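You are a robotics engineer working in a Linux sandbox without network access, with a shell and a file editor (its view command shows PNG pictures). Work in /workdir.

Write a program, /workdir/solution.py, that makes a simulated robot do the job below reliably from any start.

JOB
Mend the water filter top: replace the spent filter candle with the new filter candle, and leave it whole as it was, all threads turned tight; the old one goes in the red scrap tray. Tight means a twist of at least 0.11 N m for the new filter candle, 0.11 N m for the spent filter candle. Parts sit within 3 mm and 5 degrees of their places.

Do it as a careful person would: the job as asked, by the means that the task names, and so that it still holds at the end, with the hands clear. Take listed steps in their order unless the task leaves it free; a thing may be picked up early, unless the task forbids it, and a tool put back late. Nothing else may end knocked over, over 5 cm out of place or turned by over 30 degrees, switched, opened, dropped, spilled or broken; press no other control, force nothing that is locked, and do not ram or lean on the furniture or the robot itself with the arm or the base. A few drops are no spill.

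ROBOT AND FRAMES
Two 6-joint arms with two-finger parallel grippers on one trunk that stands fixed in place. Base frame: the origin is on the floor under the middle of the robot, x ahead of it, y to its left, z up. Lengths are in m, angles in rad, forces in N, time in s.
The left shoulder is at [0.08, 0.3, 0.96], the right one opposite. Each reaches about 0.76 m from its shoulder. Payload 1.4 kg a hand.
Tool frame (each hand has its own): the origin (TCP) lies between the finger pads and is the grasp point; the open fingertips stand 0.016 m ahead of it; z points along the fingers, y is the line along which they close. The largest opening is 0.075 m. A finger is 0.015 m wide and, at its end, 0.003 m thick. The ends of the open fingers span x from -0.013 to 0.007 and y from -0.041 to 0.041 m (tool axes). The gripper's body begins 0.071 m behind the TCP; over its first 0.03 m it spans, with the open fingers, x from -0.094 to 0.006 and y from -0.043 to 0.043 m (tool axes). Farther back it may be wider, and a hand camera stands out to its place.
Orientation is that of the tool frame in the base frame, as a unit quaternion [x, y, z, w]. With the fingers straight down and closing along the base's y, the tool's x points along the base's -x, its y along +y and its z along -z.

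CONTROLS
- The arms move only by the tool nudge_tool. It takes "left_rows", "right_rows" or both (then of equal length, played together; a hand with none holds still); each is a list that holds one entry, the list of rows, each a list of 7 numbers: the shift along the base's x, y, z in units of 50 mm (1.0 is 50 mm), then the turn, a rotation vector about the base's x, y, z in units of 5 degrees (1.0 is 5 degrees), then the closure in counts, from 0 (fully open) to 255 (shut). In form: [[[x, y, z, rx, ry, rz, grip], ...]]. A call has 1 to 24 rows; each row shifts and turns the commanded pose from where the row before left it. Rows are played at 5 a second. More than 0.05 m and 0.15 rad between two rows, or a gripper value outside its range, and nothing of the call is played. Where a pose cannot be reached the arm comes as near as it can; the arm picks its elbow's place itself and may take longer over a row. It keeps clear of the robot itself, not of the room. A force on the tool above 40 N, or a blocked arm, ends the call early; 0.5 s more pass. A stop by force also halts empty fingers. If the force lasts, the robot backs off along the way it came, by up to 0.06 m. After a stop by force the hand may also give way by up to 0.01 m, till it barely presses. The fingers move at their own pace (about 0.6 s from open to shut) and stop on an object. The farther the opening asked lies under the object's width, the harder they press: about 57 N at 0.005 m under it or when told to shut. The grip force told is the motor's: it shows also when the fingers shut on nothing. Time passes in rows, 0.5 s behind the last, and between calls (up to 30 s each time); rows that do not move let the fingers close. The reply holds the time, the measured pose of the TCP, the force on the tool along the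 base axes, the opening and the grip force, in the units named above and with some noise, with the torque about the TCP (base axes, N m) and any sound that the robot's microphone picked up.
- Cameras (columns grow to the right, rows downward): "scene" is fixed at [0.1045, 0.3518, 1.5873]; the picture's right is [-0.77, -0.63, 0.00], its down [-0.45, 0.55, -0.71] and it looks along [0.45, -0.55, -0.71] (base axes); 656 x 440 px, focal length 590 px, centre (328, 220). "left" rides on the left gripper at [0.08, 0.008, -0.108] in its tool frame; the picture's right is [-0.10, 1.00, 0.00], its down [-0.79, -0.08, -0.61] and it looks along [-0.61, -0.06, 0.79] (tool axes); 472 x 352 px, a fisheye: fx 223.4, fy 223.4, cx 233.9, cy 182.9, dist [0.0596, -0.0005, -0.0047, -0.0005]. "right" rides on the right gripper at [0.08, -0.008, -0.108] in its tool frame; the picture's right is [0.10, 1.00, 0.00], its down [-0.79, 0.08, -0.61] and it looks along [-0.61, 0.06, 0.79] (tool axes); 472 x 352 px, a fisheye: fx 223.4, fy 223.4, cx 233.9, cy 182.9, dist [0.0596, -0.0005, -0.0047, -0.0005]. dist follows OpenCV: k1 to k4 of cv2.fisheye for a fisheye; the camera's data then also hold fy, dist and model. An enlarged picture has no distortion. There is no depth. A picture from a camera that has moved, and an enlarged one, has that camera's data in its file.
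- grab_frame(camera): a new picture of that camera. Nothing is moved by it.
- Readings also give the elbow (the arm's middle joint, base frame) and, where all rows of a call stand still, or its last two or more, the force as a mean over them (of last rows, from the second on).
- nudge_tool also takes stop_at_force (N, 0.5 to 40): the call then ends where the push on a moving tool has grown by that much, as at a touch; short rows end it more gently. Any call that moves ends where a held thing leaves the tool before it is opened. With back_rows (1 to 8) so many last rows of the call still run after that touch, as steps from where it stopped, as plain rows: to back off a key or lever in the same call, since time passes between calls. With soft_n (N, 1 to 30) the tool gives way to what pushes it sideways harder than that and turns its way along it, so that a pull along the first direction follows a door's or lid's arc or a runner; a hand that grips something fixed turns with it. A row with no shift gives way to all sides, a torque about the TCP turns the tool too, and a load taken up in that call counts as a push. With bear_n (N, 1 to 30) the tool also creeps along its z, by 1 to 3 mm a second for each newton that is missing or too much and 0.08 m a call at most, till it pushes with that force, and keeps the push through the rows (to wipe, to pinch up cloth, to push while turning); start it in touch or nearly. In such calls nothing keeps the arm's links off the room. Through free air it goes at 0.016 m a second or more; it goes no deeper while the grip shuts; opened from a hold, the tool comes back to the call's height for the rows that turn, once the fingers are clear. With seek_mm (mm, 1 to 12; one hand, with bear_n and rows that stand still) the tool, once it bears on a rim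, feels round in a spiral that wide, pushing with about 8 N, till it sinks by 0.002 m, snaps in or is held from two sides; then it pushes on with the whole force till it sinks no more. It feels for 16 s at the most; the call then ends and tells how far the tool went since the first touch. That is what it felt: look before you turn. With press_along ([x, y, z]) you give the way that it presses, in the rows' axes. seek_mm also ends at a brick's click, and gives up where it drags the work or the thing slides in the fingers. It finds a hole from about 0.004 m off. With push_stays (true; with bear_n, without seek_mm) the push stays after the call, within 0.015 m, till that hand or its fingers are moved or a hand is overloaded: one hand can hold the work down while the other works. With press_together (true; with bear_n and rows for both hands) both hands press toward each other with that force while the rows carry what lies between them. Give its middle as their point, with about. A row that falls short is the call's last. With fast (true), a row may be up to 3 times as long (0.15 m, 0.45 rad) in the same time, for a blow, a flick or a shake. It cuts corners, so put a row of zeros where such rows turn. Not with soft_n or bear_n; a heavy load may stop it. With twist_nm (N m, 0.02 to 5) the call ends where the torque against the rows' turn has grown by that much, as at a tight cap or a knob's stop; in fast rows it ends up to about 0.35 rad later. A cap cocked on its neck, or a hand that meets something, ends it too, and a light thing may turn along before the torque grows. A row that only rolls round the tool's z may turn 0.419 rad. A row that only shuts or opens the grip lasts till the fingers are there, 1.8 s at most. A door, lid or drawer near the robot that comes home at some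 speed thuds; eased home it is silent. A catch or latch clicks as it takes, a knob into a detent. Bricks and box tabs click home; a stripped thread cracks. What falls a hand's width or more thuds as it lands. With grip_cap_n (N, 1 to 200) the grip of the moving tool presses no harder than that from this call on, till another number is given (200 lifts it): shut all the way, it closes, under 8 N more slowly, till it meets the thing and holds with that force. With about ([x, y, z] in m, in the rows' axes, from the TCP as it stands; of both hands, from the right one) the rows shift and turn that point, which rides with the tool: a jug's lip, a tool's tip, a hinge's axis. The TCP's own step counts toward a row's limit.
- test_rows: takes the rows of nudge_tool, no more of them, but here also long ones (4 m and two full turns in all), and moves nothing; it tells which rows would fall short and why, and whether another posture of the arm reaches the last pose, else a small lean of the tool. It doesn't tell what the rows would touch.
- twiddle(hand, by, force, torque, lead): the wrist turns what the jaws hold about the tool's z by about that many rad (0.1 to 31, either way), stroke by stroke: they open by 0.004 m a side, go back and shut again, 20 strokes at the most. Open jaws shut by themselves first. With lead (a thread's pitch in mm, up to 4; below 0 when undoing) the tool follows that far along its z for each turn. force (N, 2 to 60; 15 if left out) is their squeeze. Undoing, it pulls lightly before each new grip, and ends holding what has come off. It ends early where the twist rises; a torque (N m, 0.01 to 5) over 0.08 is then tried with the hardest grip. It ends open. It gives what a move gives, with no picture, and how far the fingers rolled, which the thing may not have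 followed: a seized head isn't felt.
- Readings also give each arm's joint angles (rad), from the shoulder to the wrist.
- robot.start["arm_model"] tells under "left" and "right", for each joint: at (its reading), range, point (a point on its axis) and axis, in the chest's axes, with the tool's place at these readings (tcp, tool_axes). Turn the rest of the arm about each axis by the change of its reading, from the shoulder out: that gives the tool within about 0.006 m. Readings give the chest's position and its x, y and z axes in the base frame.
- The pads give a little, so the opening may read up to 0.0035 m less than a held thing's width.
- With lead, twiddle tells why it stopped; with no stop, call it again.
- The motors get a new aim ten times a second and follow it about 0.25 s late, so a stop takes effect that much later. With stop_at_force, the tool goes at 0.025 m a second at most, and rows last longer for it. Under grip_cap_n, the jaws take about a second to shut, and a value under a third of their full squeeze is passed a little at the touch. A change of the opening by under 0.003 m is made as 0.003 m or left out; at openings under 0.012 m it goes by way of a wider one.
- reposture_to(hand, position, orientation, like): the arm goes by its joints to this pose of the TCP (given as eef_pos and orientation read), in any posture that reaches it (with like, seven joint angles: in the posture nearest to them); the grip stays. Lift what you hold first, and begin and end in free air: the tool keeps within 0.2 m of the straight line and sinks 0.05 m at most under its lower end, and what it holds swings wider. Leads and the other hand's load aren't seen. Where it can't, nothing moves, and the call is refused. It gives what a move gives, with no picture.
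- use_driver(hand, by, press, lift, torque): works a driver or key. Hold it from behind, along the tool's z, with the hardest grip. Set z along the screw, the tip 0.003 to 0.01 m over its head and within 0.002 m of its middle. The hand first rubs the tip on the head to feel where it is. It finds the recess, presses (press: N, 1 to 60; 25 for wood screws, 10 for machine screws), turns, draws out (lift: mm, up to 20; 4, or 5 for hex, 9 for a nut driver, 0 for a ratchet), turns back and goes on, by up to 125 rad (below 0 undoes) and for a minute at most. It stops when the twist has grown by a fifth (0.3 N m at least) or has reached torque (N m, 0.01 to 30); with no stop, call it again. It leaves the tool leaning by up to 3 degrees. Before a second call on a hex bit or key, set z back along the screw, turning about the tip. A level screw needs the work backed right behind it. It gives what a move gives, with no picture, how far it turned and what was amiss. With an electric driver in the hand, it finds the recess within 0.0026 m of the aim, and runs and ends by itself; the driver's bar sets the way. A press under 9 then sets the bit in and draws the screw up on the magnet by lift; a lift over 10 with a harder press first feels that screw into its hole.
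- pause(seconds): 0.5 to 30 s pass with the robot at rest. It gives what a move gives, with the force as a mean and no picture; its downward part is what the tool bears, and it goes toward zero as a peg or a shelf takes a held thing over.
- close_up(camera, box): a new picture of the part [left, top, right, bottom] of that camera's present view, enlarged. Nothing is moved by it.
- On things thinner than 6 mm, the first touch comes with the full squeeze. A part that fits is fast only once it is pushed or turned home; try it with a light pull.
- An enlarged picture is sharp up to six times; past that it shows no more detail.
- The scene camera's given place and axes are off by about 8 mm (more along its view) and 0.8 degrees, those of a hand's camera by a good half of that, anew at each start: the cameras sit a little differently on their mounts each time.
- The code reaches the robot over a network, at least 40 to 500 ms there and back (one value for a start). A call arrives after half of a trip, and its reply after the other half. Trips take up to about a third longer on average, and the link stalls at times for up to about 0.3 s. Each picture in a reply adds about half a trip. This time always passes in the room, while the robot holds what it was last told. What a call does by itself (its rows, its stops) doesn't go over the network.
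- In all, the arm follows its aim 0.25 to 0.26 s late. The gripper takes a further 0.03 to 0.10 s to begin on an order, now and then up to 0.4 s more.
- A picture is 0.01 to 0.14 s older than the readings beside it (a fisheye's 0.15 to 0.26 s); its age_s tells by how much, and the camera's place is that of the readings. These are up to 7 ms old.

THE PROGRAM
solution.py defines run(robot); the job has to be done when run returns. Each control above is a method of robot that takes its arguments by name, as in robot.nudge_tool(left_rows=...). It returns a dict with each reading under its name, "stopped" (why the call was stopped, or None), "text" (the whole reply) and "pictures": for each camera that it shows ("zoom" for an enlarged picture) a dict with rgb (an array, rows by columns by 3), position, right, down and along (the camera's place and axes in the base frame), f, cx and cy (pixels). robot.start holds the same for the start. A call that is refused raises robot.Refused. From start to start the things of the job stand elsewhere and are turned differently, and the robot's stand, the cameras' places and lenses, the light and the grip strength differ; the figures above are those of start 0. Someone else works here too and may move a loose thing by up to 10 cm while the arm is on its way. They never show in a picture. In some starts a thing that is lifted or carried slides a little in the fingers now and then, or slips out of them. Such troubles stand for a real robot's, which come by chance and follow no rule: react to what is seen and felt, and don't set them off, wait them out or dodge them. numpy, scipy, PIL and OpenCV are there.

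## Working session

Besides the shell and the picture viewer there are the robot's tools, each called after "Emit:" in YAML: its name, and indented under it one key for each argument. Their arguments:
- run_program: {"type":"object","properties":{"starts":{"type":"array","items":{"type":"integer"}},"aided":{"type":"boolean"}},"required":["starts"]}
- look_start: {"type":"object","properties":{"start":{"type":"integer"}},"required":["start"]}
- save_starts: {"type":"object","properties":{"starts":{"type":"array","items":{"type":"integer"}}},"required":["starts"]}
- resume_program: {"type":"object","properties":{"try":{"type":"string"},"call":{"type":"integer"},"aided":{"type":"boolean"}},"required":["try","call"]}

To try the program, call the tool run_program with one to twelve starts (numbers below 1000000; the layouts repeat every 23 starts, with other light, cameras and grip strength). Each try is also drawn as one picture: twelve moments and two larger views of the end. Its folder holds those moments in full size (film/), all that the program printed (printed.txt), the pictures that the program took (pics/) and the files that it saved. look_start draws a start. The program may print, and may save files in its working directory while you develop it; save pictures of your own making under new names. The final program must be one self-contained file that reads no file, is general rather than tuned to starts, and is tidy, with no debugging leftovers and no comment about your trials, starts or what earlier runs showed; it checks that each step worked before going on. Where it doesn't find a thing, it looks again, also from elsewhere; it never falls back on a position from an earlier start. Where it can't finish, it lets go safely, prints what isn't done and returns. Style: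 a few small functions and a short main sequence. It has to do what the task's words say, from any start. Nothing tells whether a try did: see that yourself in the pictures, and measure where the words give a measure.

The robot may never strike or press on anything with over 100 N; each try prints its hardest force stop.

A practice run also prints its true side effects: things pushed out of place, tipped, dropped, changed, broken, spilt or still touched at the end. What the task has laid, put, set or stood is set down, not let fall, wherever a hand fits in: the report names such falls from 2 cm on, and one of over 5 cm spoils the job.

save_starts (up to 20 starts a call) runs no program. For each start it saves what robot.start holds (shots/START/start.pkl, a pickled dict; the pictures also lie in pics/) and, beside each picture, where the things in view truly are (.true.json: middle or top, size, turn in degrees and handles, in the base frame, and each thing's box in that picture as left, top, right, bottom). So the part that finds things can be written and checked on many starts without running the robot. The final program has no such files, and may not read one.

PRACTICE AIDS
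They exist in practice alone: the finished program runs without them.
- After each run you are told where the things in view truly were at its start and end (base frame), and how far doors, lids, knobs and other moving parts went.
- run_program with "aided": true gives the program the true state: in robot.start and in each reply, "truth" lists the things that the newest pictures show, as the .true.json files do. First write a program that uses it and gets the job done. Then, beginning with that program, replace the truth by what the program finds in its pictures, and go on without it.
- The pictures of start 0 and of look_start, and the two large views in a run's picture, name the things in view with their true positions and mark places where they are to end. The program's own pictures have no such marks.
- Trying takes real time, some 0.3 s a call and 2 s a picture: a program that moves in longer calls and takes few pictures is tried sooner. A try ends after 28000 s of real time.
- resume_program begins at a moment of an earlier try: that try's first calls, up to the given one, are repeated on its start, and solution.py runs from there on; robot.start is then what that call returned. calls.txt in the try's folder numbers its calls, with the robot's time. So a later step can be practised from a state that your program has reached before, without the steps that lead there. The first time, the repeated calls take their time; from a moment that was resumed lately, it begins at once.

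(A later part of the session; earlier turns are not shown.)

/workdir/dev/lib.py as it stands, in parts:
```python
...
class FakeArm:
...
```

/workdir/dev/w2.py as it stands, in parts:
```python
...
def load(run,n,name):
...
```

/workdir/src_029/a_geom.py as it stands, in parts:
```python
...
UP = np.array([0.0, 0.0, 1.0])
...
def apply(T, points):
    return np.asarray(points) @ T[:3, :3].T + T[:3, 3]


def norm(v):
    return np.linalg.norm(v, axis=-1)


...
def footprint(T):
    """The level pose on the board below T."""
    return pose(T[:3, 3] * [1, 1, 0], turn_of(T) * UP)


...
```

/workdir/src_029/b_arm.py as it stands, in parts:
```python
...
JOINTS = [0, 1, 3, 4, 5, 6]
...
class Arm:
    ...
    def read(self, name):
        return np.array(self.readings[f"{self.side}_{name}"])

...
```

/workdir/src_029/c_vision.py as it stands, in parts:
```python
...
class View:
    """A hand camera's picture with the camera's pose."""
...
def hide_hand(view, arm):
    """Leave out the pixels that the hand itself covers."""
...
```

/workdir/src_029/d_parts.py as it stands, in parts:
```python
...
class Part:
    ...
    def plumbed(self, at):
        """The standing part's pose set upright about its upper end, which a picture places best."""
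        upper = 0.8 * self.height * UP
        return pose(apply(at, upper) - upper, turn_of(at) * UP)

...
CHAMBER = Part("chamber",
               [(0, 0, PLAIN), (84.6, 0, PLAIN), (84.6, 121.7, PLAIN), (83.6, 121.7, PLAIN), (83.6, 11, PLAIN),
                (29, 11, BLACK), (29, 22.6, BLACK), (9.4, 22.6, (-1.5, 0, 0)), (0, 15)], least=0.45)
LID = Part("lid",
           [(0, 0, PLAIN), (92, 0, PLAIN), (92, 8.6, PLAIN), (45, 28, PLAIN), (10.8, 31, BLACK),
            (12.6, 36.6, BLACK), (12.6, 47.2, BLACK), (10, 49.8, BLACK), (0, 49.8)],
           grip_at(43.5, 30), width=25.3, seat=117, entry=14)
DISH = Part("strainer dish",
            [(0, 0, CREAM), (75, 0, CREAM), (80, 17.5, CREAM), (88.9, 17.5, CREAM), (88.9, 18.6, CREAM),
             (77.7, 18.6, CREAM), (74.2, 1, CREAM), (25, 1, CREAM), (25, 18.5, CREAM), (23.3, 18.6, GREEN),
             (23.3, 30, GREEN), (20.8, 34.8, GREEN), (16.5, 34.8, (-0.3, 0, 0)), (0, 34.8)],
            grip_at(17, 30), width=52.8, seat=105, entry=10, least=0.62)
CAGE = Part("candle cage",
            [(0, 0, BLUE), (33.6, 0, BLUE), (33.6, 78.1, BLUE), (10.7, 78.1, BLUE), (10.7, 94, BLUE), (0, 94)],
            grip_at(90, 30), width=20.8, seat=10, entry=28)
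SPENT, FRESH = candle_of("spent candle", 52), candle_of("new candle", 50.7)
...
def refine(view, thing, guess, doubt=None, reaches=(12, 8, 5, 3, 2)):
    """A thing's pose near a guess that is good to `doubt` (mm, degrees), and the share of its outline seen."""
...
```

```bash
cd /workdir && cat dev/fv.py; cat dev/xlib.py | head -40; grep "unscrew.take_out" runs/030_start219/dev.txt | cut -c1-200; ls -d runs/0{22,23,24,25,26,27,28,30}_* | wc -l; for r in 019 020 021 022 023 024 025 030; do echo $r $(ls runs/${r}_*/log.pkl 2>/dev/null | wc -l); done; df -h . | tail -1
```

```text
exec(open('/workdir/dev/lib.py').read())
# fv.py RUN cols size index...
ALL={t.name:t for t in(LID,DISH,CAGE,CHAMBER,SPENT,FRESH,TRAY)}
ims=[]; cols=int(sys.argv[1]); size=int(sys.argv[2])
for a in sys.argv[3:]:
    if 'start' in a:
        run='/workdir/runs/'+a; V=views(run); F=pickle.load(open(run+'/extra.pkl','rb'))['fits']; continue
    i=int(a.rstrip('f')); v=V[i]; last={}
    for f in F:
        if f[0]==i: last[f[1]]=f
    v.tag='%d '%i+' '.join('%.2f'%f[3] for f in last.values())
    if a.endswith('f') or not last: ims.append(cv2.resize(show(v,[(ALL[n],f[2]) for n,f in last.items()],crop=False),(size*4//3,size),interpolation=cv2.INTER_AREA))
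    else:
        for n,f in last.items():
            v.usable=np.unpackbits(f[5])[:v.usable.size].reshape(v.usable.shape); ims.append(show(v,[(ALL[n],f[2])],size=size))
grid(ims,cols,'/workdir/tmp/a.png')
import numpy as np, cv2, pickle
from scipy.spatial.transform import Rotation as Rot
np.set_printoptions(precision=4, suppress=True, linewidth=160)
DOWN = np.diag([-1., 1., -1.])
def rot(v): return Rot.from_rotvec(v).as_matrix()
def rvec(R): return Rot.from_matrix(R).as_rotvec()
def ori(yaw=0, lean=0):
    return rot([0,0,np.radians(yaw)]) @ rot([0,-np.radians(lean),0]) @ DOWN
class X:
    def __init__(s, robot):
        s.r=robot; s.last=robot.start; s.grip={'left':0,'right':0}; s.log=[]; s.truth={}
        s.note(robot.start,'start')
    def note(s,rep,tag):
        if 'left_eef_pos' in rep: s.last=rep
        for t in rep.get('truth',[]) or []: s.truth[t['name']]=t
        s.log.append((tag,rep)); return rep
    def pose(s,h):
        return np.array(s.last[h+'_eef_pos']), Rot.from_quat(s.last[h+'_orientation']).as_matrix()
    def show(s,h,tag=''):
        l=s.last; p,R=s.pose(h)
        print(tag,'t',l['time_s'],h,p,'z',R[:,2],'F',l[h+'_contact_force'],'T',l[h+'_torque'],'gap',l[h+'_finger_gap'],l[h+'_grasp_force'],'q',l[h+'_joint angles'],l['stopped'])
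    def rel(s,h,dp=(0,0,0),dr=(0,0,0),grip=None,n=None,still=0,**kw):
        if grip is not None: s.grip[h]=grip
        dp=np.array(dp,float); dr=np.array(dr,float)
        if n is None: n=int(max(1,np.ceil(np.linalg.norm(dp)/0.03),np.ceil(np.linalg.norm(dr)/0.13)))
        rows=[[*(dp/n/0.05),*(np.degrees(dr)/n/5),s.grip[h]]]*n+[[0]*6+[s.grip[h]]]*still
        rows=[[float(x) for x in r] for r in rows]
        for i in range(0,len(rows),24):
            rep=s.note(s.r.nudge_tool(**{h+'_rows':[rows[i:i+24]]},**kw),'rel')
        return rep
    def go(s,h,p,R,it=1,**kw):
        for i in range(it):
            p0,R0=s.pose(h)
            rep=s.rel(h,np.array(p)-p0,rvec(R@R0.T),**kw)
        return rep
    def pic(s,cam,tag=''):
        rep=s.r.grab_frame(camera=cam); s.note(rep,'pic '+tag); return rep
    def save(s,name='log.pkl'):
        pickle.dump(s.log,open(name,'wb'))
J=[0,1,3,4,5,6]
96 134 unscrew.take_out.find MOVE short [-12.6   0.6  11.1] [-0.2  1.4 -0.3] room 0.09 at [   1.6 -198.5  201.3] miss [-12.6   0.6  11.1] e [ 0.  -1.6  0.4  2.6  0.3  0.3] F [-3.9 -0.6 -2.2] Tz 0.03 g
98 136 unscrew.take_out.find SEE spent c 0.75 [   3.3 -199.5   50.5] tilt [0.4 0.1] T[   0. -200.   48.] y-90 t0 T[   0. -200.   61.] y-90 t0
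100 139 unscrew.take_out.pick.travel MOVE short [ 0.7 -1.2  3.7] [-0.1 -0.9  0.2] room 0.82 at [  -1.8 -197.9  112. ] miss [ 0.7 -1.2  3.7] e [-0.1 -0.7  0.6 -0.6 -0.2 -0.2] F [ 2.3 -0.4 -0.5] Tz 0.01
102 140 unscrew.take_out.pick SEE spent c 0.72 [   0.8 -200.    47.4] tilt [ 0.4 -0.3] T[   0. -200.   48.] y-90 t0 T[   0. -200.   61.] y-90 t0
105 145 unscrew.take_out.pick GRIP at [  -1.8 -199.4   74. ] miss [-2.3  0.  -1.3] e [-0.1 -0.1  0.5 -0.1 -0.1  0.1] F [ 0.6  0.5 -0.2] Tz -0.1 g51.8 off [2.3 0.  1.3]
84
019 12
020 12
021 12
022 0
023 0
024 12
025 12
030 12
/dev/vda        252G   12G   70G  15% /ls: cannot access 'runs/023_*': No such file or directory
```

```bash
cd /workdir && cat dev/lib.py; python3 - <<'E'
import pickle
e=pickle.load(open('/workdir/runs/030_start219/extra.pkl','rb'))
for v in e['views']: print(v[0],v[1],v[2],end=' | ')
E
```

```text
import sys,pickle,glob,json,time
for f in sorted(glob.glob('/workdir/src/[a-d]_*.py')): exec(compile(open(f).read(),f,'exec'))
sys.path.insert(0,'/workdir/dev'); from cam import grid
np.set_printoptions(precision=4,suppress=True,linewidth=200)
class Pin(View):
    def __init__(s,p,camera):
        View.__init__(s,dict(p,dist=[0,0,0,0]),camera); s.lens=np.tan; s.usable[2:-2,2:-2]=1
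class FakeArm:
    def __init__(s,m,g): s.mount=m; s.gap=lambda:g
def frame(p): T=np.eye(4); T[:3,:3]=np.transpose([p['right'],p['down'],p['along']]); T[:3,3]=p['position']; return T
def views(run):
    log=pickle.load(open(run+'/log.pkl','rb')); ex=pickle.load(open(run+'/extra.pkl','rb')); out={}; last={}
    for i,tag,side,C,m,g in ex['views']:
        p=list(log[i][2]['pictures'].values())[0]
        if side.startswith('zoom'):
            s=side[4:]; st=log[0][2] if 'left' in log[0][2]['pictures'] else pickle.load(open('/workdir/shots/'+run.split('start')[1]+'/start.pkl','rb')); full=st['pictures'][s]
            rd={}
            for e in log[:i]: rd.update(e[2])
            def rp(r): return pose(r[s+'_eef_pos'],Rotation.from_quat(r[s+'_orientation']).as_rotvec())
            told=rp(rd)@inv(rp(st))@frame(full)
            v=Pin(p,C@inv(told)@frame(p) if told is not None else C)
        else: v=hide_hand(View(p,C),FakeArm(m,g))
        v.tag=f'{i} {tag} {side}'; v.mount=m; out[i]=v
    return out
def show(v,items,scale=2,crop=True,size=472):
    im=cv2.resize(v.rgb,None,fx=scale,fy=scale,interpolation=cv2.INTER_CUBIC); P=[]
    for part,T in items:
        S=inv(v.camera)@T; s=part.outline(inv(S)[:3,3]); px,ac=v.across(apply(S,s[:,:3]),s[:,3:6]@S[:3,:3].T); f,g=v.edges(px,ac,s[:,6:],2)
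        ok=g&(norm(f-px)<1); se=v.sees(px)
        for p,o,e in zip(px,ok,se):
            if e: cv2.circle(im,tuple(((p+.5)*scale*16-8).astype(int)),12,(0,255,0) if o else (255,0,255),-1,cv2.LINE_AA,4); P.append(p)
    if crop and P:
        P=np.array(P)*scale; c=(P.min(0)+P.max(0))/2; h=max((P.max(0)-P.min(0)).max()/2+15,40); k=size/(2*h)
        im=cv2.warpAffine(im,np.array([[k,0,size/2-k*c[0]],[0,k,size/2-k*c[1]]]),(size,size),flags=cv2.INTER_LINEAR)
    cv2.putText(im,v.tag,(3,14),0,.5,(255,255,0)); return im
4 calibrate right | 6 calibrate right | 10 calibrate right | 14 calibrate right | 18 calibrate right | 22 survey.find right | 26 survey.find right | 30 lift_out.take_out.find right | 34 lift_out.take_out.pick right | 45 lift_out.set_aside.hover.check_hold right | 52 lift_out.set_aside.set_down right | 56 lift_out.take_out.find right | 61 lift_out.take_out.pick right | 66 lift_out.set_aside.hover.check_hold right | 73 lift_out.set_aside.set_down right | 77 lift_out.take_out.find right | 81 lift_out.take_out.pick right | 87 lift_out.set_aside.hover.check_hold right | 94 lift_out.set_aside.set_down right | 98 unscrew.take_out.find right | 102 unscrew.take_out.pick right | 164 unscrew.comes_off right | 169 scrap.stand_in_tray.find right | 173 scrap.stand_in_tray.line_up.hover.check_hold right | 181 scrap.stand_in_tray.set_down right | 185 scrap.find right | 189 calibrate left | 191 calibrate left | 195 calibrate left | 199 calibrate left | 203 calibrate left | 207 start_thread.hand_over.fetch.whitest_spot left | 211 start_thread.hand_over.fetch.whitest_spot left | 215 start_thread.hand_over.fetch.find left | 220 start_thread.hand_over.fetch.pick_lying.pick left | 228 start_thread.hand_over.check_hold left | 233 start_thread.hand_over.pick right | 236 start_thread.hand_over.pick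 right | 247 start_thread.find right | 250 start_thread.line_up.hover.check_hold right | 271 start_thread.comes_off right | 278 tighten.take.find right | 285 tighten.take.pick right | 430 put_back.follow_chamber.find right | 434 put_back.take.find right | 439 put_back.take.pick right | 447 put_back.hover.check_hold right | 455 put_back.find right | 459 put_back.follow_chamber.find right | 463 put_back.take.find right | 467 put_back.take.pick right | 472 put_back.hover.check_hold right | 483 put_back.find right | 487 put_back.pick right | 502 put_back.find right | 506 put_back.pick right | 521 put_back.find right | 525 put_back.follow_chamber.find right | 529 put_back.take.find right | 534 put_back.take.pick right | 540 put_back.hover.check_hold right | 550 put_back.find right | 556 put_back.pick right | 570 put_back.find right | 577 put_back.pick right | 589 put_back.find right | 
```

```bash
cd /workdir && cat > dev/dr.py <<'E'
exec(open('/workdir/dev/lib.py').read())
N={'lid':'chamber lid','strainer dish':'strainer dish','candle cage':'candle cage','spent candle':'spent filter candle','new candle':'new filter candle'}
ALL={t.name:t for t in(LID,DISH,CAGE,SPENT,FRESH)}
out={}
for run in sorted(sum([glob.glob(f'/workdir/runs/{r}_start*') for r in sys.argv[1:]],[])):
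    log=pickle.load(open(run+'/log.pkl','rb')); ex=pickle.load(open(run+'/extra.pkl','rb')); T={}; S=[]
    for e in log:
        for t in e[2].get('truth') or []: T[t['name']]=t
        S.append(dict(T))
    if 'filter work board' not in T: continue
    b=np.array(T['filter work board']['centre'])-[0,0,.001]; tags={v[0]:v for v in ex['views']}; rec=[]
    for i,name,at,share,guess,us,_ in ex['fits']:
        _,tag,side,C,m,g=tags[i]
        if name in ALL and tag.endswith('find') and side=='right' and tag.split('.')[0] in('lift_out','unscrew','put_back','tighten') and 'filter chamber' in S[i] and N[name] in S[i]:
            ch=np.array(S[i]['filter chamber']['centre'])-b; tr=np.array(S[i][N[name]]['centre'])-b
            if norm(tr[:2]-ch[:2])>.01 or share<ALL[name].least: continue
            if rec and rec[-1]['i']==i: rec.pop()
            rd={}
            for e in log[max(0,i-4):i]: rd.update(e[2])
            rec.append(dict(i=i,tag=tag,name=name,at=at,share=share,C=C,m=m,g=g,pic=list(log[i][2]['pictures'].values())[0],ch=ch,tr=tr,q=np.array(rd['right_joint angles'])[JOINTS]))
    out[run.split('/')[-1]]=rec
pickle.dump(out,open('/workdir/tmp/dr.pkl','wb')); print(len(out))
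E
python3 dev/dr.py 021 024 025 030
cat > dev/dr2.py <<'E'
exec(open('/workdir/dev/lib.py').read())
np.set_printoptions(precision=1)
ALL={t.name:t for t in(LID,DISH,CAGE,SPENT,FRESH)}
D=pickle.load(open('/workdir/tmp/dr.pkl','rb'))
def top(r,thing,at): return apply(thing.plumbed(at),thing.height*UP)
def diff(r0,r1,p0,p1,t0,t1,sight=True):
    s=p1-p0; v=p1-r1['C'][:3,3]
    if sight: s=s-v*s[2]/v[2]
    return (s-(t1-t0))[:2]*1000
rows=[]
for run,rec in D.items():
    first={}; later={}
    for r in rec:
        n='candle' if r['name'] in('spent candle','new candle') else r['name']
        if r['tag'].startswith('put_back'): later.setdefault(n,[]).append(r)
        elif not r['tag'].startswith('tighten'): first.setdefault(n,r)
    if len(later)<4 or len(first)<4: continue
    row={}
    for n in first:
        a,b=first[n],later[n][-1]
        f=lambda r: top(r,ALL[r['name']],r['at'])
        row[n]=diff(a,b,f(a),f(b),a['tr'],b['tr']); row[n+' raw']=diff(a,b,f(a),f(b),a['tr'],b['tr'],False)
        if n in('candle','candle cage'):
            P=[]
            for r in(a,b):
                v=hide_hand(View(r['pic'],r['C']),FakeArm(r['m'],r['g'])); at,sh=refine(v,CHAMBER,footprint(r['at'])); P.append(top(r,CHAMBER,at))
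            row['rim '+n]=diff(a,b,*P,a['ch'],b['ch']); row['rim raw '+n]=diff(a,b,*P,a['ch'],b['ch'],False)
    rows.append(row); print(run[:3],run[9:],*[row[k] for k in('candle','candle cage','rim candle','rim candle cage','strainer dish raw','lid raw')])
for k in rows[0]:
    E=np.array([r[k] for r in rows]); print('%-22s'%k,'mean',E.mean(0).round(2).tolist(),'sd',E.std(0).round(2).tolist(),'max %.1f'%norm(E).max())
E
python3 dev/dr2.py
```

```text
48
021 161 [ 0.2 -0.4] [-1.  -0.7] [-0.4  0.1] [-1.2 -0.8] [ 0.  -0.6] [-0.7  0.6]
021 162 [-0.6 -0.7] [ 0.2 -0. ] [-0.4 -0.8] [ 0.5 -0.4] [-0.3 -0.2] [-1.1 -0.8]
021 163 [ 0.1 -0.4] [-0.7  0.2] [0.9 0.6] [-0.1 -0.3] [0.5 0.6] [-0.6 -0.1]
021 164 [0.9 0. ] [0.2 0.6] [ 0.2 -0. ] [0.9 0.3] [-0.5 -0.4] [0.2 0.2]
021 165 [0.6 0.8] [-0.  -0.8] [0.1 0.5] [0.2 0.1] [ 0.3 -0.3] [-0.2 -0.6]
021 166 [-0.5  0.4] [0.2 0.1] [-0.5 -0.3] [-0.6  0.1] [ 0.7 -0.4] [-0.  0.]
021 167 [1.3 0.8] [-0.2  0. ] [0.9 0.6] [-1.3  0.7] [-0.4  0.4] [-0.3  0.4]
021 168 [ 0.8 -0.6] [1.3 0.2] [-0.5 -0.1] [0.9 0. ] [ 1.1 -0.5] [-0.5  0.3]
021 169 [0.3 0.5] [-0.3 -0.6] [-0.   0.3] [-0.  0.] [-0.7  0.4] [-0.1  0.4]
021 171 [-0.2  0.2] [0.3 0. ] [-0.2 -0. ] [0.  0.2] [ 0.1 -0.4] [-0.4  0.5]
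021 172 [0.2 0.2] [-0.4 -0.1] [-2.4  0.3] [-0.4  0.1] [0.3 0.2] [-0.6 -0. ]
024 35 [-3.6 -0.2] [-0.7  0.3] [-4.3  0.2] [-1.6  0.1] [-0.2 -0.2] [-1.7 -0.1]
024 36 [0.4 0.3] [0.9 0.7] [0.2 0.4] [-0.2  0.7] [0.2 0.5] [0.1 0.4]
024 37 [ 1.2 -0.6] [ 0.5 -0.6] [ 1.3 -0.8] [ 0.5 -0.5] [-0.2  0.6] [-0.2  0.2]
024 38 [ 1.1 -0.3] [ 0.  -0.3] [ 1.4 -0.1] [ 0.2 -0.2] [0.9 0.3] [0.2 0.1]
024 40 [0.3 0.1] [-0.1  0.7] [ 0.2 -0.1] [0.5 0.6] [0.3 0.6] [-0.1  0.1]
024 41 [-0.8 -0.6] [ 0.8 -0.4] [-1.2 -0.8] [ 0.1 -0.7] [ 0.  -0.3] [-0.  -0.3]
024 42 [ 0.8 -0.3] [-0.1  0.2] [1.  0.2] [-0.7 -1.1] [-0.9  0.6] [-0.  -0.3]
024 43 [0.1 0.5] [0.2 0.4] [0.3 0.4] [0.3 0.2] [0.4 0.8] [-0.2 -0.1]
024 44 [0.1 0.4] [0.6 0.3] [0.2 0.4] [-0.2  0.4] [ 0.1 -0.1] [0.1 0. ]
024 59 [2.8 0. ] [-0.2 -0.4] [ 2.3 -0.1] [ 0.7 -0.5] [-0.5  0.1] [0.7 0.9]
024 60 [0.6 0. ] [ 0.3 -0. ] [ 1.3 -0.4] [-1.1 -0.2] [-0.6  0.4] [-0.7 -0.1]
024 83 [-0.2 -0. ] [ 1.2 -0.3] [-1.1 -1. ] [ 1.  -0.2] [ 0.4 -1.2] [-0.5 -0.2]
025 185 [ 1.3 -0.6] [0.4 0.1] [-0.  -0.4] [0.  0.2] [ 0.5 -0.5] [-0.7 -0.2]
025 186 [1.7 0. ] [0.1 0.4] [ 1.2 -0.5] [0.2 0.4] [-0.1 -0. ] [-0.4  0.2]
025 187 [-0.2  0. ] [ 0.1 -0.1] [-0.9 -0.6] [-0.2  0. ] [0.1 0.7] [-0.9  0.1]
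025 188 [-0.1 -0.2] [-0.4 -0. ] [-0.6 -0.2] [ 0.  -0.1] [0.1 0.1] [ 0.5 -0.3]
025 189 [0.2 0.2] [ 0.1 -0.6] [-1.3 -0.3] [ 0.2 -0.7] [-0.4 -0.9] [-0.7 -0.5]
025 190 [ 0.6 -0.5] [-1.5 -0.9] [-0.2 -1.6] [-1.9 -0.5] [0.  0.2] [-0.3  0.1]
025 191 [1.1 0.7] [ 0.8 -0.1] [2.4 0.4] [1.  0.4] [-0.4 -0.4] [-0.7 -0.8]
025 192 [-1.   0.1] [ 0.3 -0.6] [-0.7 -0.1] [ 0.3 -0.1] [ 0.  -0.6] [-0.6 -0.4]
025 193 [0.4 0. ] [1.3 0.2] [ 0. -0.] [0.9 0.3] [ 0.2 -0.6] [0.2 0.3]
025 195 [0.4 0.1] [-0.1  0.6] [-1.9  0.6] [1.4 0.6] [0.8 0.1] [-0.1  0.3]
025 207 [0.6 0.3] [1.  0.2] [0.5 0.8] [0.8 0.4] [ 0.5 -0.3] [-0.4  0.3]
030 199 [ 0.5 -0. ] [ 0.6 -0.4] [ 0.4 -0.4] [0.3 0.1] [-0.3 -0.7] [ 0.1 -0.3]
030 200 [-0.1 -0.2] [-0.3 -0.3] [-0.6 -0.8] [ 1.3 -0.3] [0.6 0.1] [ 0.1 -0.4]
030 201 [ 0.3 -0.1] [ 0.2 -0. ] [0.4 0.2] [0.8 0. ] [ 0.6 -0.4] [0.3 0.6]
030 202 [ 0.9 -0.2] [ 0.5 -0.7] [ 0.7 -0.3] [ 0.7 -1.1] [0.9 0.3] [0.2 0.3]
030 203 [0.7 0.2] [-0.1 -0.3] [-0.   0.2] [-0.6  0.5] [ 0. -0.] [0. 0.]
030 204 [-0.1 -0.2] [-0.2  1.2] [-0.  -0.4] [0.  0.3] [ 0.3 -0.7] [-0.3 -0.3]
030 205 [ 0.3 -0.3] [-0.2 -0.2] [0.7 0. ] [-0.1 -0.7] [0.4 0. ] [ 0.7 -1.2]
030 206 [0.1 0.8] [ 0.6 -0. ] [-1.1  0.7] [0.5 0. ] [ 0.4 -0.2] [ 0.4 -0. ]
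030 208 [0.9 0.4] [ 0.4 -0.4] [0.  0.5] [ 1.  -0.2] [-0.2 -0.3] [0.1 0.5]
030 209 [ 0.3 -0.6] [ 1.  -0.2] [ 0.2 -0.3] [0.1 0. ] [0.3 0.6] [-0.4  0.7]
030 212 [-0.2 -0. ] [ 0.3 -0.4] [-0.2  0.1] [ 0.5 -0.6] [0.9 1.1] [-0.3 -0.1]
030 219 [-2.8 -0.4] [-1.3  0.3] [-5.  -0.5] [-0.8  0.1] [-1.4 -0.9] [ 0.3 -0.3]
lid                    mean [-0.28, 0.01] sd [0.59, 0.42] max 1.7
lid raw                mean [-0.21, 0.02] sd [0.46, 0.42] max 1.7
strainer dish          mean [0.09, -0.05] sd [0.72, 0.51] max 2.9
strainer dish raw      mean [0.11, -0.06] sd [0.51, 0.51] max 1.7
candle cage            mean [0.13, -0.06] sd [0.61, 0.44] max 1.7
candle cage raw        mean [-0.03, -0.1] sd [0.49, 0.44] max 1.6
rim candle cage        mean [0.11, -0.05] sd [0.74, 0.45] max 1.9
rim raw candle cage    mean [0.03, -0.07] sd [0.75, 0.45] max 1.8
candle                 mean [0.26, -0.01] sd [0.99, 0.39] max 3.6
candle raw             mean [-1.08, -0.25] sd [0.84, 0.46] max 3.9
rim candle             mean [-0.15, -0.07] sd [1.33, 0.5] max 5.1
rim raw candle         mean [-0.34, -0.11] sd [1.18, 0.49] max 4.0
```

```bash
cd /workdir && for r in 024_start35 024_start59 030_start219 025_start186; do echo == $r; grep -B3 -A0 "unscrew.take_out.find SEE" runs/$r/dev.txt | cut -c1-250;  grep -B2 "follow_chamber.find SEE new" runs/$r/dev.txt | cut -c1-250; done; python3 - <<'E'
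import pickle,numpy as np
np.set_printoptions(precision=1,suppress=True,linewidth=200)
D=pickle.load(open('/workdir/tmp/dr.pkl','rb'))
for run in('024_start35','024_start59','030_start219','025_start186','030_start200'):
    print(run)
    for r in D[run]:
        if 'candle' in r['name']: print('  ',r['i'],r['tag'][:22].ljust(22),r['name'][:9].ljust(9),np.degrees(r['q']),((r['at']@[0,0,.06,1])[:2]-r['tr'][:2])*1000,'%.1f'%(r['at'][2,3]*1000))
E
```

```text
== 024_start35
92 142 lift_out.set_aside.set_down RELAX [-145.4 -198.6   96.3] T[-143. -196.   47.] y-92 t1
96 146 lift_out.set_aside.set_down SEE candle  0.84 [-142.5 -199.    46.2] tilt [-0.2 -1. ] T[-143. -196.   47.] y-92 t0 T[   0. -200.   61.] y-90 t0
98 150 unscrew.take_out.find MOVE short [-16.3   0.9   5.8] [ 0.3  3.  -0.2] room 0.08 at [   5.3 -197.8  206.6] miss [-16.3   0.9   5.8] e [-0.1 -1.   0.4  3.6  0.1  0.1] F [-5.3 -0.3 -2.7] Tz 0.01 g49.7
100 151 unscrew.take_out.find SEE spent c 0.76 [   3.4 -197.9   49.4] tilt [ 0.9 -0.2] T[   0. -200.   48.] y-90 t0 T[   0. -200.   61.] y-90 t0
356 625 tighten.twist PUSH 10 at [  -5.  -200.3   70.9] miss [3.9 0.8 2.1] e [ 0.1  0.1 -0.7 -0.4  0.1  2.2] F [ 5.7 -1.6  8.6] Tz 0.33 g49.9
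357 626 tighten RELAX [  -5.1 -198.6   73. ] T[   1. -189.   48.] y94 t0
363 636 put_back.follow_chamber.find SEE new can 0.75 [   1.  -187.1   49.8] tilt [-0.5 -0.1] T[   1. -189.   48.] y94 t0 T[   1. -189.   61.] y-108 t0
== 024_start59
92 132 lift_out.set_aside.set_down PUSH 1 at [-120.7 -129.7   99.2] miss [-1.3 -1.1 -2.2] e [0.1 0.4 0.2 0.  0.5 0.2] F [0.2 0.1 2.9] Tz 0.0 g20.3
93 133 lift_out.set_aside.set_down RELAX [-120.1 -129.3  100. ] T[-115. -130.   47.] y-74 t0
97 136 lift_out.set_aside.set_down SEE candle  0.80 [-117.  -127.9   49.3] tilt [-0.1 -0.3] T[-115. -130.   47.] y-74 t0 
101 142 unscrew.take_out.find SEE spent c 0.79 [  -1.1 -196.7   48.6] tilt [-0.1  0.3] T[   0. -200.   48.] y-90 t0 T[   0. -200.   61.] y-90 t0
348 565 tighten.twist PUSH 10 at [  -3.7 -192.9   71.6] miss [0.9 2.2 3. ] e [ 0.2 -0.5 -0.1  0.3 -0.4  1.5] F [ 2.1 -0.9  7. ] Tz 0.06 g49.9
349 566 tighten RELAX [  -1.7 -194.5   73.7] T[   0. -199.   50.] y119 t0
355 576 put_back.follow_chamber.find SEE new can 0.69 [  -0.7 -196.1   52.8] tilt [ 0.3 -0. ] T[   0. -199.   50.] y119 t0 T[   0. -199.   61.] y-91 t0
== 030_start219
90 127 lift_out.set_aside.set_down RELAX [-145.9 -197.6   95.6] T[-143. -194.   47.] y-94 t1
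94 131 lift_out.set_aside.set_down SEE candle  0.86 [-142.9 -196.9   45.6] tilt [-0.1 -0.7] T[-144. -194.   47.] y-94 t0 T[   0. -200.   61.] y-90 t0
96 134 unscrew.take_out.find MOVE short [-12.6   0.6  11.1] [-0.2  1.4 -0.3] room 0.09 at [   1.6 -198.5  201.3] miss [-12.6   0.6  11.1] e [ 0.  -1.6  0.4  2.6  0.3  0.3] F [-3.9 -0.6 -2.2] Tz 0.03 g49.7
98 136 unscrew.take_out.find SEE spent c 0.75 [   3.3 -199.5   50.5] tilt [0.4 0.1] T[   0. -200.   48.] y-90 t0 T[   0. -200.   61.] y-90 t0
423 642 tighten.twist PUSH 10 at [ -10.6 -200.2   70.4] miss [1.4 0.3 2.7] e [ 0.1 -0.2 -0.1 -0.3  0.7  2.5] F [ 2.2 -0.9  6.9] Tz 0.37 g50.8
424 643 tighten RELAX [  -9.6 -199.7   72.5] T[  -5. -195.   48.] y59 t0
430 651 put_back.follow_chamber.find SEE new can 0.75 [  -4.8 -194.9   49.9] tilt [-0.6  0. ] T[  -6. -195.   48.] y59 t0 T[  -6. -195.   61.] y-93 t0
== 025_start186
93 133 lift_out.set_aside.set_down PUSH 1 at [-137.9 -199.8  100.3] miss [-2.7 -0.5 -3.1] e [-0.   0.3  0.2  0.  -0.1  0.2] F [-1.1 -1.   6.7] Tz 0.03 g20.2
94 134 lift_out.set_aside.set_down RELAX [-137.8 -199.7  100.7] T[-137. -203.   47.] y-85 t0
98 138 lift_out.set_aside.set_down SEE candle  0.77 [-135.7 -199.3   50.1] tilt [-0.1 -0.3] T[-137. -203.   47.] y-86 t0 T[   0. -200.   61.] y-90 t0
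102 143 unscrew.take_out.find SEE spent c 0.70 [   0.4 -196.3   48.6] tilt [ 0.4 -0.2] T[   0. -200.   48.] y-90 t0 T[   0. -200.   61.] y-90 t0
409 638 tighten.twist PUSH 10 at [  -1.4 -203.8   72.8] miss [1.3 0.6 1.1] e [ 0.  -0.  -0.1 -0.6 -0.2  2.2] F [3.1 0.8 9. ] Tz 0.37 g49.9
410 639 tighten RELAX [  -1.1 -203.7   74.1] T[   1. -201.   48.] y122 t0
416 649 put_back.follow_chamber.find SEE new can 0.67 [   1.4 -197.6   51.6] tilt [ 0.5 -0.2] T[   1. -201.   48.] y122 t0 T[   1. -201.   61.] y-91 t0
024_start35
   76 lift_out.take_out.find candle ca [-7.1 42.6 44.4 74.2 89.2 -6.1] [1.7 1.8] 12.6
   100 unscrew.take_out.find  spent can [-6.9 52.8 32.2 77.1 89.3 -6.1] [3.8 2. ] 14.9
   274 tighten.take.find      new candl [-7.1 51.6 32.3 78.  89.3 -6.3] [1.8 2.1] 23.7
   363 put_back.follow_chambe new candl [-6.6 42.5 50.1 69.2 89.4 -6. ] [-0.2  1.8] 15.3
   395 put_back.find          candle ca [-6.  40.8 47.1 73.5 89.4 -6.3] [1.7 2.1] 12.3
   399 put_back.follow_chambe candle ca [-5.7 41.4 46.6 73.1 89.3 -6. ] [0.9 2.2] 13.0
024_start59
   78 lift_out.take_out.find candle ca [ 5.6 20.2 79.9 65.5 88.5 -1. ] [-0.5  3.7] 11.4
   101 unscrew.take_out.find  spent can [ 5.4 20.6 84.2 61.1 88.3 -1.2] [-1.2  3.4] 14.0
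   314 tighten.take.find      new candl [ 5.7 19.7 84.7 60.9 88.5 -0.7] [-0.5  2.9] 20.9
   355 put_back.follow_chambe new candl [ 5.3 19.7 85.1 61.  88.6 -1. ] [-0.5  2.9] 18.2
   386 put_back.find          candle ca [ 5.5 20.2 79.6 64.7 88.5 -1.4] [-0.4  3.9] 10.9
   390 put_back.follow_chambe candle ca [ 5.9 20.  79.7 64.8 88.7 -0.7] [-0.   3.3] 12.0
   408 put_back.follow_chambe candle ca [ 5.8 20.3 79.8 65.3 88.6 -1.2] [-0.5  3.2] 10.8
030_start219
   77 lift_out.take_out.find candle ca [-6.9 42.5 46.6 72.4 89.5 -5.7] [3. 0.] 12.4
   98 unscrew.take_out.find  spent can [-6.9 52.9 33.  77.4 89.3 -5.6] [3.5 0.5] 15.9
   278 tighten.take.find      new candl [-6.8 51.6 31.2 77.9 89.7 -5.5] [2.5 1.6] 25.2
   430 put_back.follow_chambe new candl [-6.4 42.4 49.5 69.2 89.4 -5.3] [1.  0.2] 15.3
   455 put_back.find          candle ca [-6.8 39.2 50.1 72.3 89.4 -5.5] [1.8 0.3] 11.0
   459 put_back.follow_chambe candle ca [-6.6 38.7 50.4 72.2 89.7 -5.1] [2.  0.3] 11.6
025_start186
   81 lift_out.take_out.find candle ca [12.9 40.5 49.5 79.  92.1 -1.7] [-0.   3.1] 12.9
   102 unscrew.take_out.find  spent can [12.7 38.8 56.8 72.9 91.9 -1.9] [0.5 3.7] 14.0
   319 tighten.take.find      new candl [13.  38.3 56.6 73.2 92.3 -1.6] [0.2 3.6] 22.3
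   416 put_back.follow_chambe new candl [12.9 37.3 59.2 72.1 92.  -1.4] [0.6 3.3] 17.1
   440 put_back.find          candle ca [12.7 40.3 48.9 79.5 92.  -1.5] [0.1 3.3] 12.9
   444 put_back.follow_chambe candle ca [12.6 40.  49.1 79.4 92.2 -1.6] [0.3 3.6] 12.4
030_start200
   77 lift_out.take_out.find candle ca [-1.9 35.  57.9 75.  88.7  2.9] [-2.1  1. ] 11.5
   99 unscrew.take_out.find  spent can [-2.  33.8 64.6 69.2 88.6  3. ] [-1.3  1.3] 12.8
   267 tighten.take.find      new candl [-1.9 33.5 62.2 71.3 88.6  3.1] [-2.5  1.2] 22.2
   395 put_back.follow_chambe new candl [-1.8 36.  61.4 70.4 88.7  3.2] [-2.8  1.1] 16.2
   427 put_back.find          candle ca [-2.3 33.7 59.8 74.5 88.2  2.9] [-2.8  1.2] 11.6
   431 put_back.follow_chambe candle ca [-1.7 34.  60.3 74.9 88.4  3.1] [-2.5  0.7] 11.7
```

```bash
cd /workdir && cat >> dev/dr2.py <<'E'
pickle.dump((rows,[k for k,rec in D.items() if len({r['name'] for r in rec if r['tag'].startswith('put_back')})>=4]),open('/workdir/tmp/dr2.pkl','wb'))
E
sed -i "s/rows.append(row); print(run\[:3\].*/row['cageoff']=(later['candle cage'][-1]['tr']-later['candle cage'][-1]['ch'])[:2]*1000; rows.append(row)/" dev/dr2.py; python3 dev/dr2.py >/dev/null; python3 - <<'E'
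import pickle,numpy as np
rows,names=pickle.load(open('/workdir/tmp/dr2.pkl','rb')); print(len(rows),len(names))
keep=[i for i,n in enumerate(names) if n!='024_start59']
g=lambda k:np.array([rows[i][k] for i in keep])
can,cage,rim=g('candle'),g('candle cage')+g('cageoff'),g('rim candle cage'); lid,dish=g('lid raw'),g('strainer dish raw')
print('cageoff',g('cageoff').mean(0),g('cageoff').std(0))
for n,e in dict(candle=can,cage=cage,rim=rim,cur=(can+cage)/2,three=(can+cage+rim)/3,canrim=(can+rim)/2,cagerim=(cage+rim)/2,med=np.median([can,cage,rim],0)).items():
    print(n.ljust(8),'mean',e.mean(0).round(2),'sd',e.std(0).round(2),'| lid',(e-lid).mean(0).round(2),(e-lid).std(0).round(2),np.sort(np.linalg.norm(e-lid,axis=1))[-4:].round(1),'| dish',(e-dish).mean(0).round(2),(e-dish).std(0).round(2),np.sort(np.linalg.norm(e-dish,axis=1))[-4:].round(1))
E
python3 - <<'E'
import pickle,numpy as np
np.set_printoptions(precision=0,suppress=True,linewidth=200)
D=pickle.load(open('/workdir/tmp/dr.pkl','rb'))
for run,rec in D.items():
    if run[:3] in('030','024'):
        o={}
        for r in rec: o.setdefault(r['name'][:8],[]).append('%d/%d'%tuple(np.degrees(r['q'][[2,3]])))
        print(run[4:],' | '.join(k+' '+' '.join(v[:1]+v[-1:]) for k,v in o.items()))
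E
python3 - <<'E'
import pickle,numpy as np
s=pickle.load(open('/workdir/shots/0/start.pkl','rb')); print(np.degrees(np.array(s['arm_model']['right']['range'])).round(0).tolist())
E
```

```text
46 46
cageoff [ 0.31111111 -0.04444444] [0.75490168 0.69779193]
candle   mean [ 0.2  -0.01] sd [0.92 0.39] | lid [ 0.44 -0.  ] [0.91 0.54] [2.1 2.1 2.3 3.1] | dish [0.08 0.05] [0.95 0.64] [1.8 1.9 1.9 3.4]
cage     mean [ 0.45 -0.1 ] sd [1.   0.69] | lid [ 0.69 -0.1 ] [0.99 0.72] [2.3 2.6 2.6 3. ] | dish [ 0.33 -0.04] [1.   0.86] [2.1 2.2 2.6 3. ]
rim      mean [ 0.09 -0.04] sd [0.74 0.44] | lid [ 0.33 -0.03] [0.75 0.51] [1.5 1.7 1.7 2. ] | dish [-0.03  0.02] [0.72 0.71] [1.6 1.8 1.8 2. ]
cur      mean [ 0.33 -0.06] sd [0.84 0.46] | lid [ 0.56 -0.05] [0.83 0.55] [1.8 1.9 2.4 2.7] | dish [0.2 0. ] [0.86 0.68] [1.9 2.  2.3 2.5]
three    mean [ 0.25 -0.05] sd [0.72 0.39] | lid [ 0.48 -0.04] [0.71 0.48] [1.5 1.6 2.  2.4] | dish [0.13 0.01] [0.73 0.65] [1.7 1.7 2.  2.1]
canrim   mean [ 0.15 -0.02] sd [0.67 0.36] | lid [ 0.38 -0.02] [0.67 0.48] [1.4 1.4 2.1 2.2] | dish [0.03 0.04] [0.68 0.65] [1.6 1.6 1.8 2.4]
cagerim  mean [ 0.27 -0.07] sd [0.78 0.45] | lid [ 0.51 -0.06] [0.78 0.51] [1.6 1.7 2.  2.5] | dish [ 0.15 -0.01] [0.77 0.7 ] [1.8 1.9 1.9 2.1]
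med      mean [0.18 0.  ] sd [0.68 0.4 ] | lid [0.42 0.01] [0.7  0.49] [1.6 1.6 1.7 2.3] | dish [0.06 0.06] [0.71 0.65] [1.6 1.7 1.8 1.9]
start35 lid 51/71 52/70 | strainer 46/73 50/72 | candle c 44/74 46/73 | spent ca 32/77 32/77 | new cand 32/77 50/69
start36 lid 60/81 63/81 | strainer 69/74 72/73 | candle c 79/66 82/65 | spent ca 84/61 84/61 | new cand 84/61 85/60
start37 lid 69/75 70/76 | strainer 67/76 70/74 | candle c 77/66 79/67 | spent ca 83/61 83/61 | new cand 82/63 83/62
start38 lid 54/77 56/77 | strainer 51/79 53/79 | candle c 50/78 53/77 | spent ca 57/73 57/73 | new cand 55/75 58/72
start40 lid 53/79 52/80 | strainer 48/82 49/81 | candle c 46/81 49/81 | spent ca 54/75 54/75 | new cand 54/75 55/75
start41 lid 52/81 54/81 | strainer 62/73 65/73 | candle c 60/74 65/72 | spent ca 54/77 54/77 | new cand 52/78 52/78
start42 lid 54/80 54/80 | strainer 63/73 52/81 | candle c 48/81 50/81 | spent ca 55/76 55/76 | new cand 56/76 57/75
start43 lid 47/76 45/77 | strainer 40/79 40/79 | candle c 34/82 37/81 | spent ca 45/74 45/74 | new cand 46/75 48/73
start44 lid 72/80 73/79 | strainer 80/74 81/74 | candle c 89/65 91/65 | spent ca 94/60 94/60 | new cand 94/62 94/61
start59 lid 60/81 59/81 | strainer 69/74 69/74 | candle c 79/65 79/65 | spent ca 84/61 84/61 | new cand 84/60 85/61
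start60 lid 68/76 68/76 | strainer 67/76 68/75 | candle c 77/67 78/68 | spent ca 83/62 83/62 | new cand 83/64 83/62
start83 lid 69/75 70/76 | strainer 67/75 70/75 | candle c 77/67 80/66 | spent ca 82/62 82/62 | new cand 82/63 83/62
start199 lid 53/78 54/78 | strainer 49/79 51/79 | candle c 48/80 51/78 | spent ca 55/74 55/74 | new cand 55/74 56/74
start200 lid 60/74 61/74 | strainer 57/75 61/74 | candle c 57/75 60/74 | spent ca 64/69 64/69 | new cand 62/71 61/70
start201 lid 52/79 53/79 | strainer 48/82 49/81 | candle c 46/82 49/81 | spent ca 53/76 53/76 | new cand 52/77 56/74
start202 lid 51/82 63/74 | strainer 61/74 62/74 | candle c 60/73 61/74 | spent ca 53/78 53/78 | new cand 52/78 54/78
start203 lid 52/80 50/82 | strainer 63/72 62/73 | candle c 62/72 60/73 | spent ca 55/75 55/75 | new cand 53/78 56/76
start204 lid 44/77 51/75 | strainer 39/80 46/77 | candle c 36/80 45/78 | spent ca 45/74 45/74 | new cand 45/74 49/72
start205 lid 71/80 72/81 | strainer 79/74 81/74 | candle c 89/64 89/65 | spent ca 93/61 93/61 | new cand 93/62 94/61
start206 lid 53/79 52/80 | strainer 49/79 50/80 | candle c 46/81 49/80 | spent ca 53/75 53/75 | new cand 53/76 56/74
start208 lid 55/77 53/78 | strainer 51/79 51/78 | candle c 50/78 50/79 | spent ca 57/72 57/72 | new cand 56/74 59/72
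start209 lid 55/76 53/78 | strainer 50/79 50/79 | candle c 49/79 50/78 | spent ca 57/73 57/73 | new cand 57/73 58/72
start212 lid 53/81 51/81 | strainer 50/82 63/73 | candle c 49/80 61/72 | spent ca 56/75 56/75 | new cand 55/76 54/77
start219 lid 51/71 38/80 | strainer 48/72 53/71 | candle c 46/72 50/72 | spent ca 33/77 33/77 | new cand 31/77 49/69
[[-148.0, 173.0], [-88.0, 118.0], [0.0, 0.0], [2.0, 175.0], [-88.0, 88.0], [2.0, 178.0], [-118.0, 118.0]]
```

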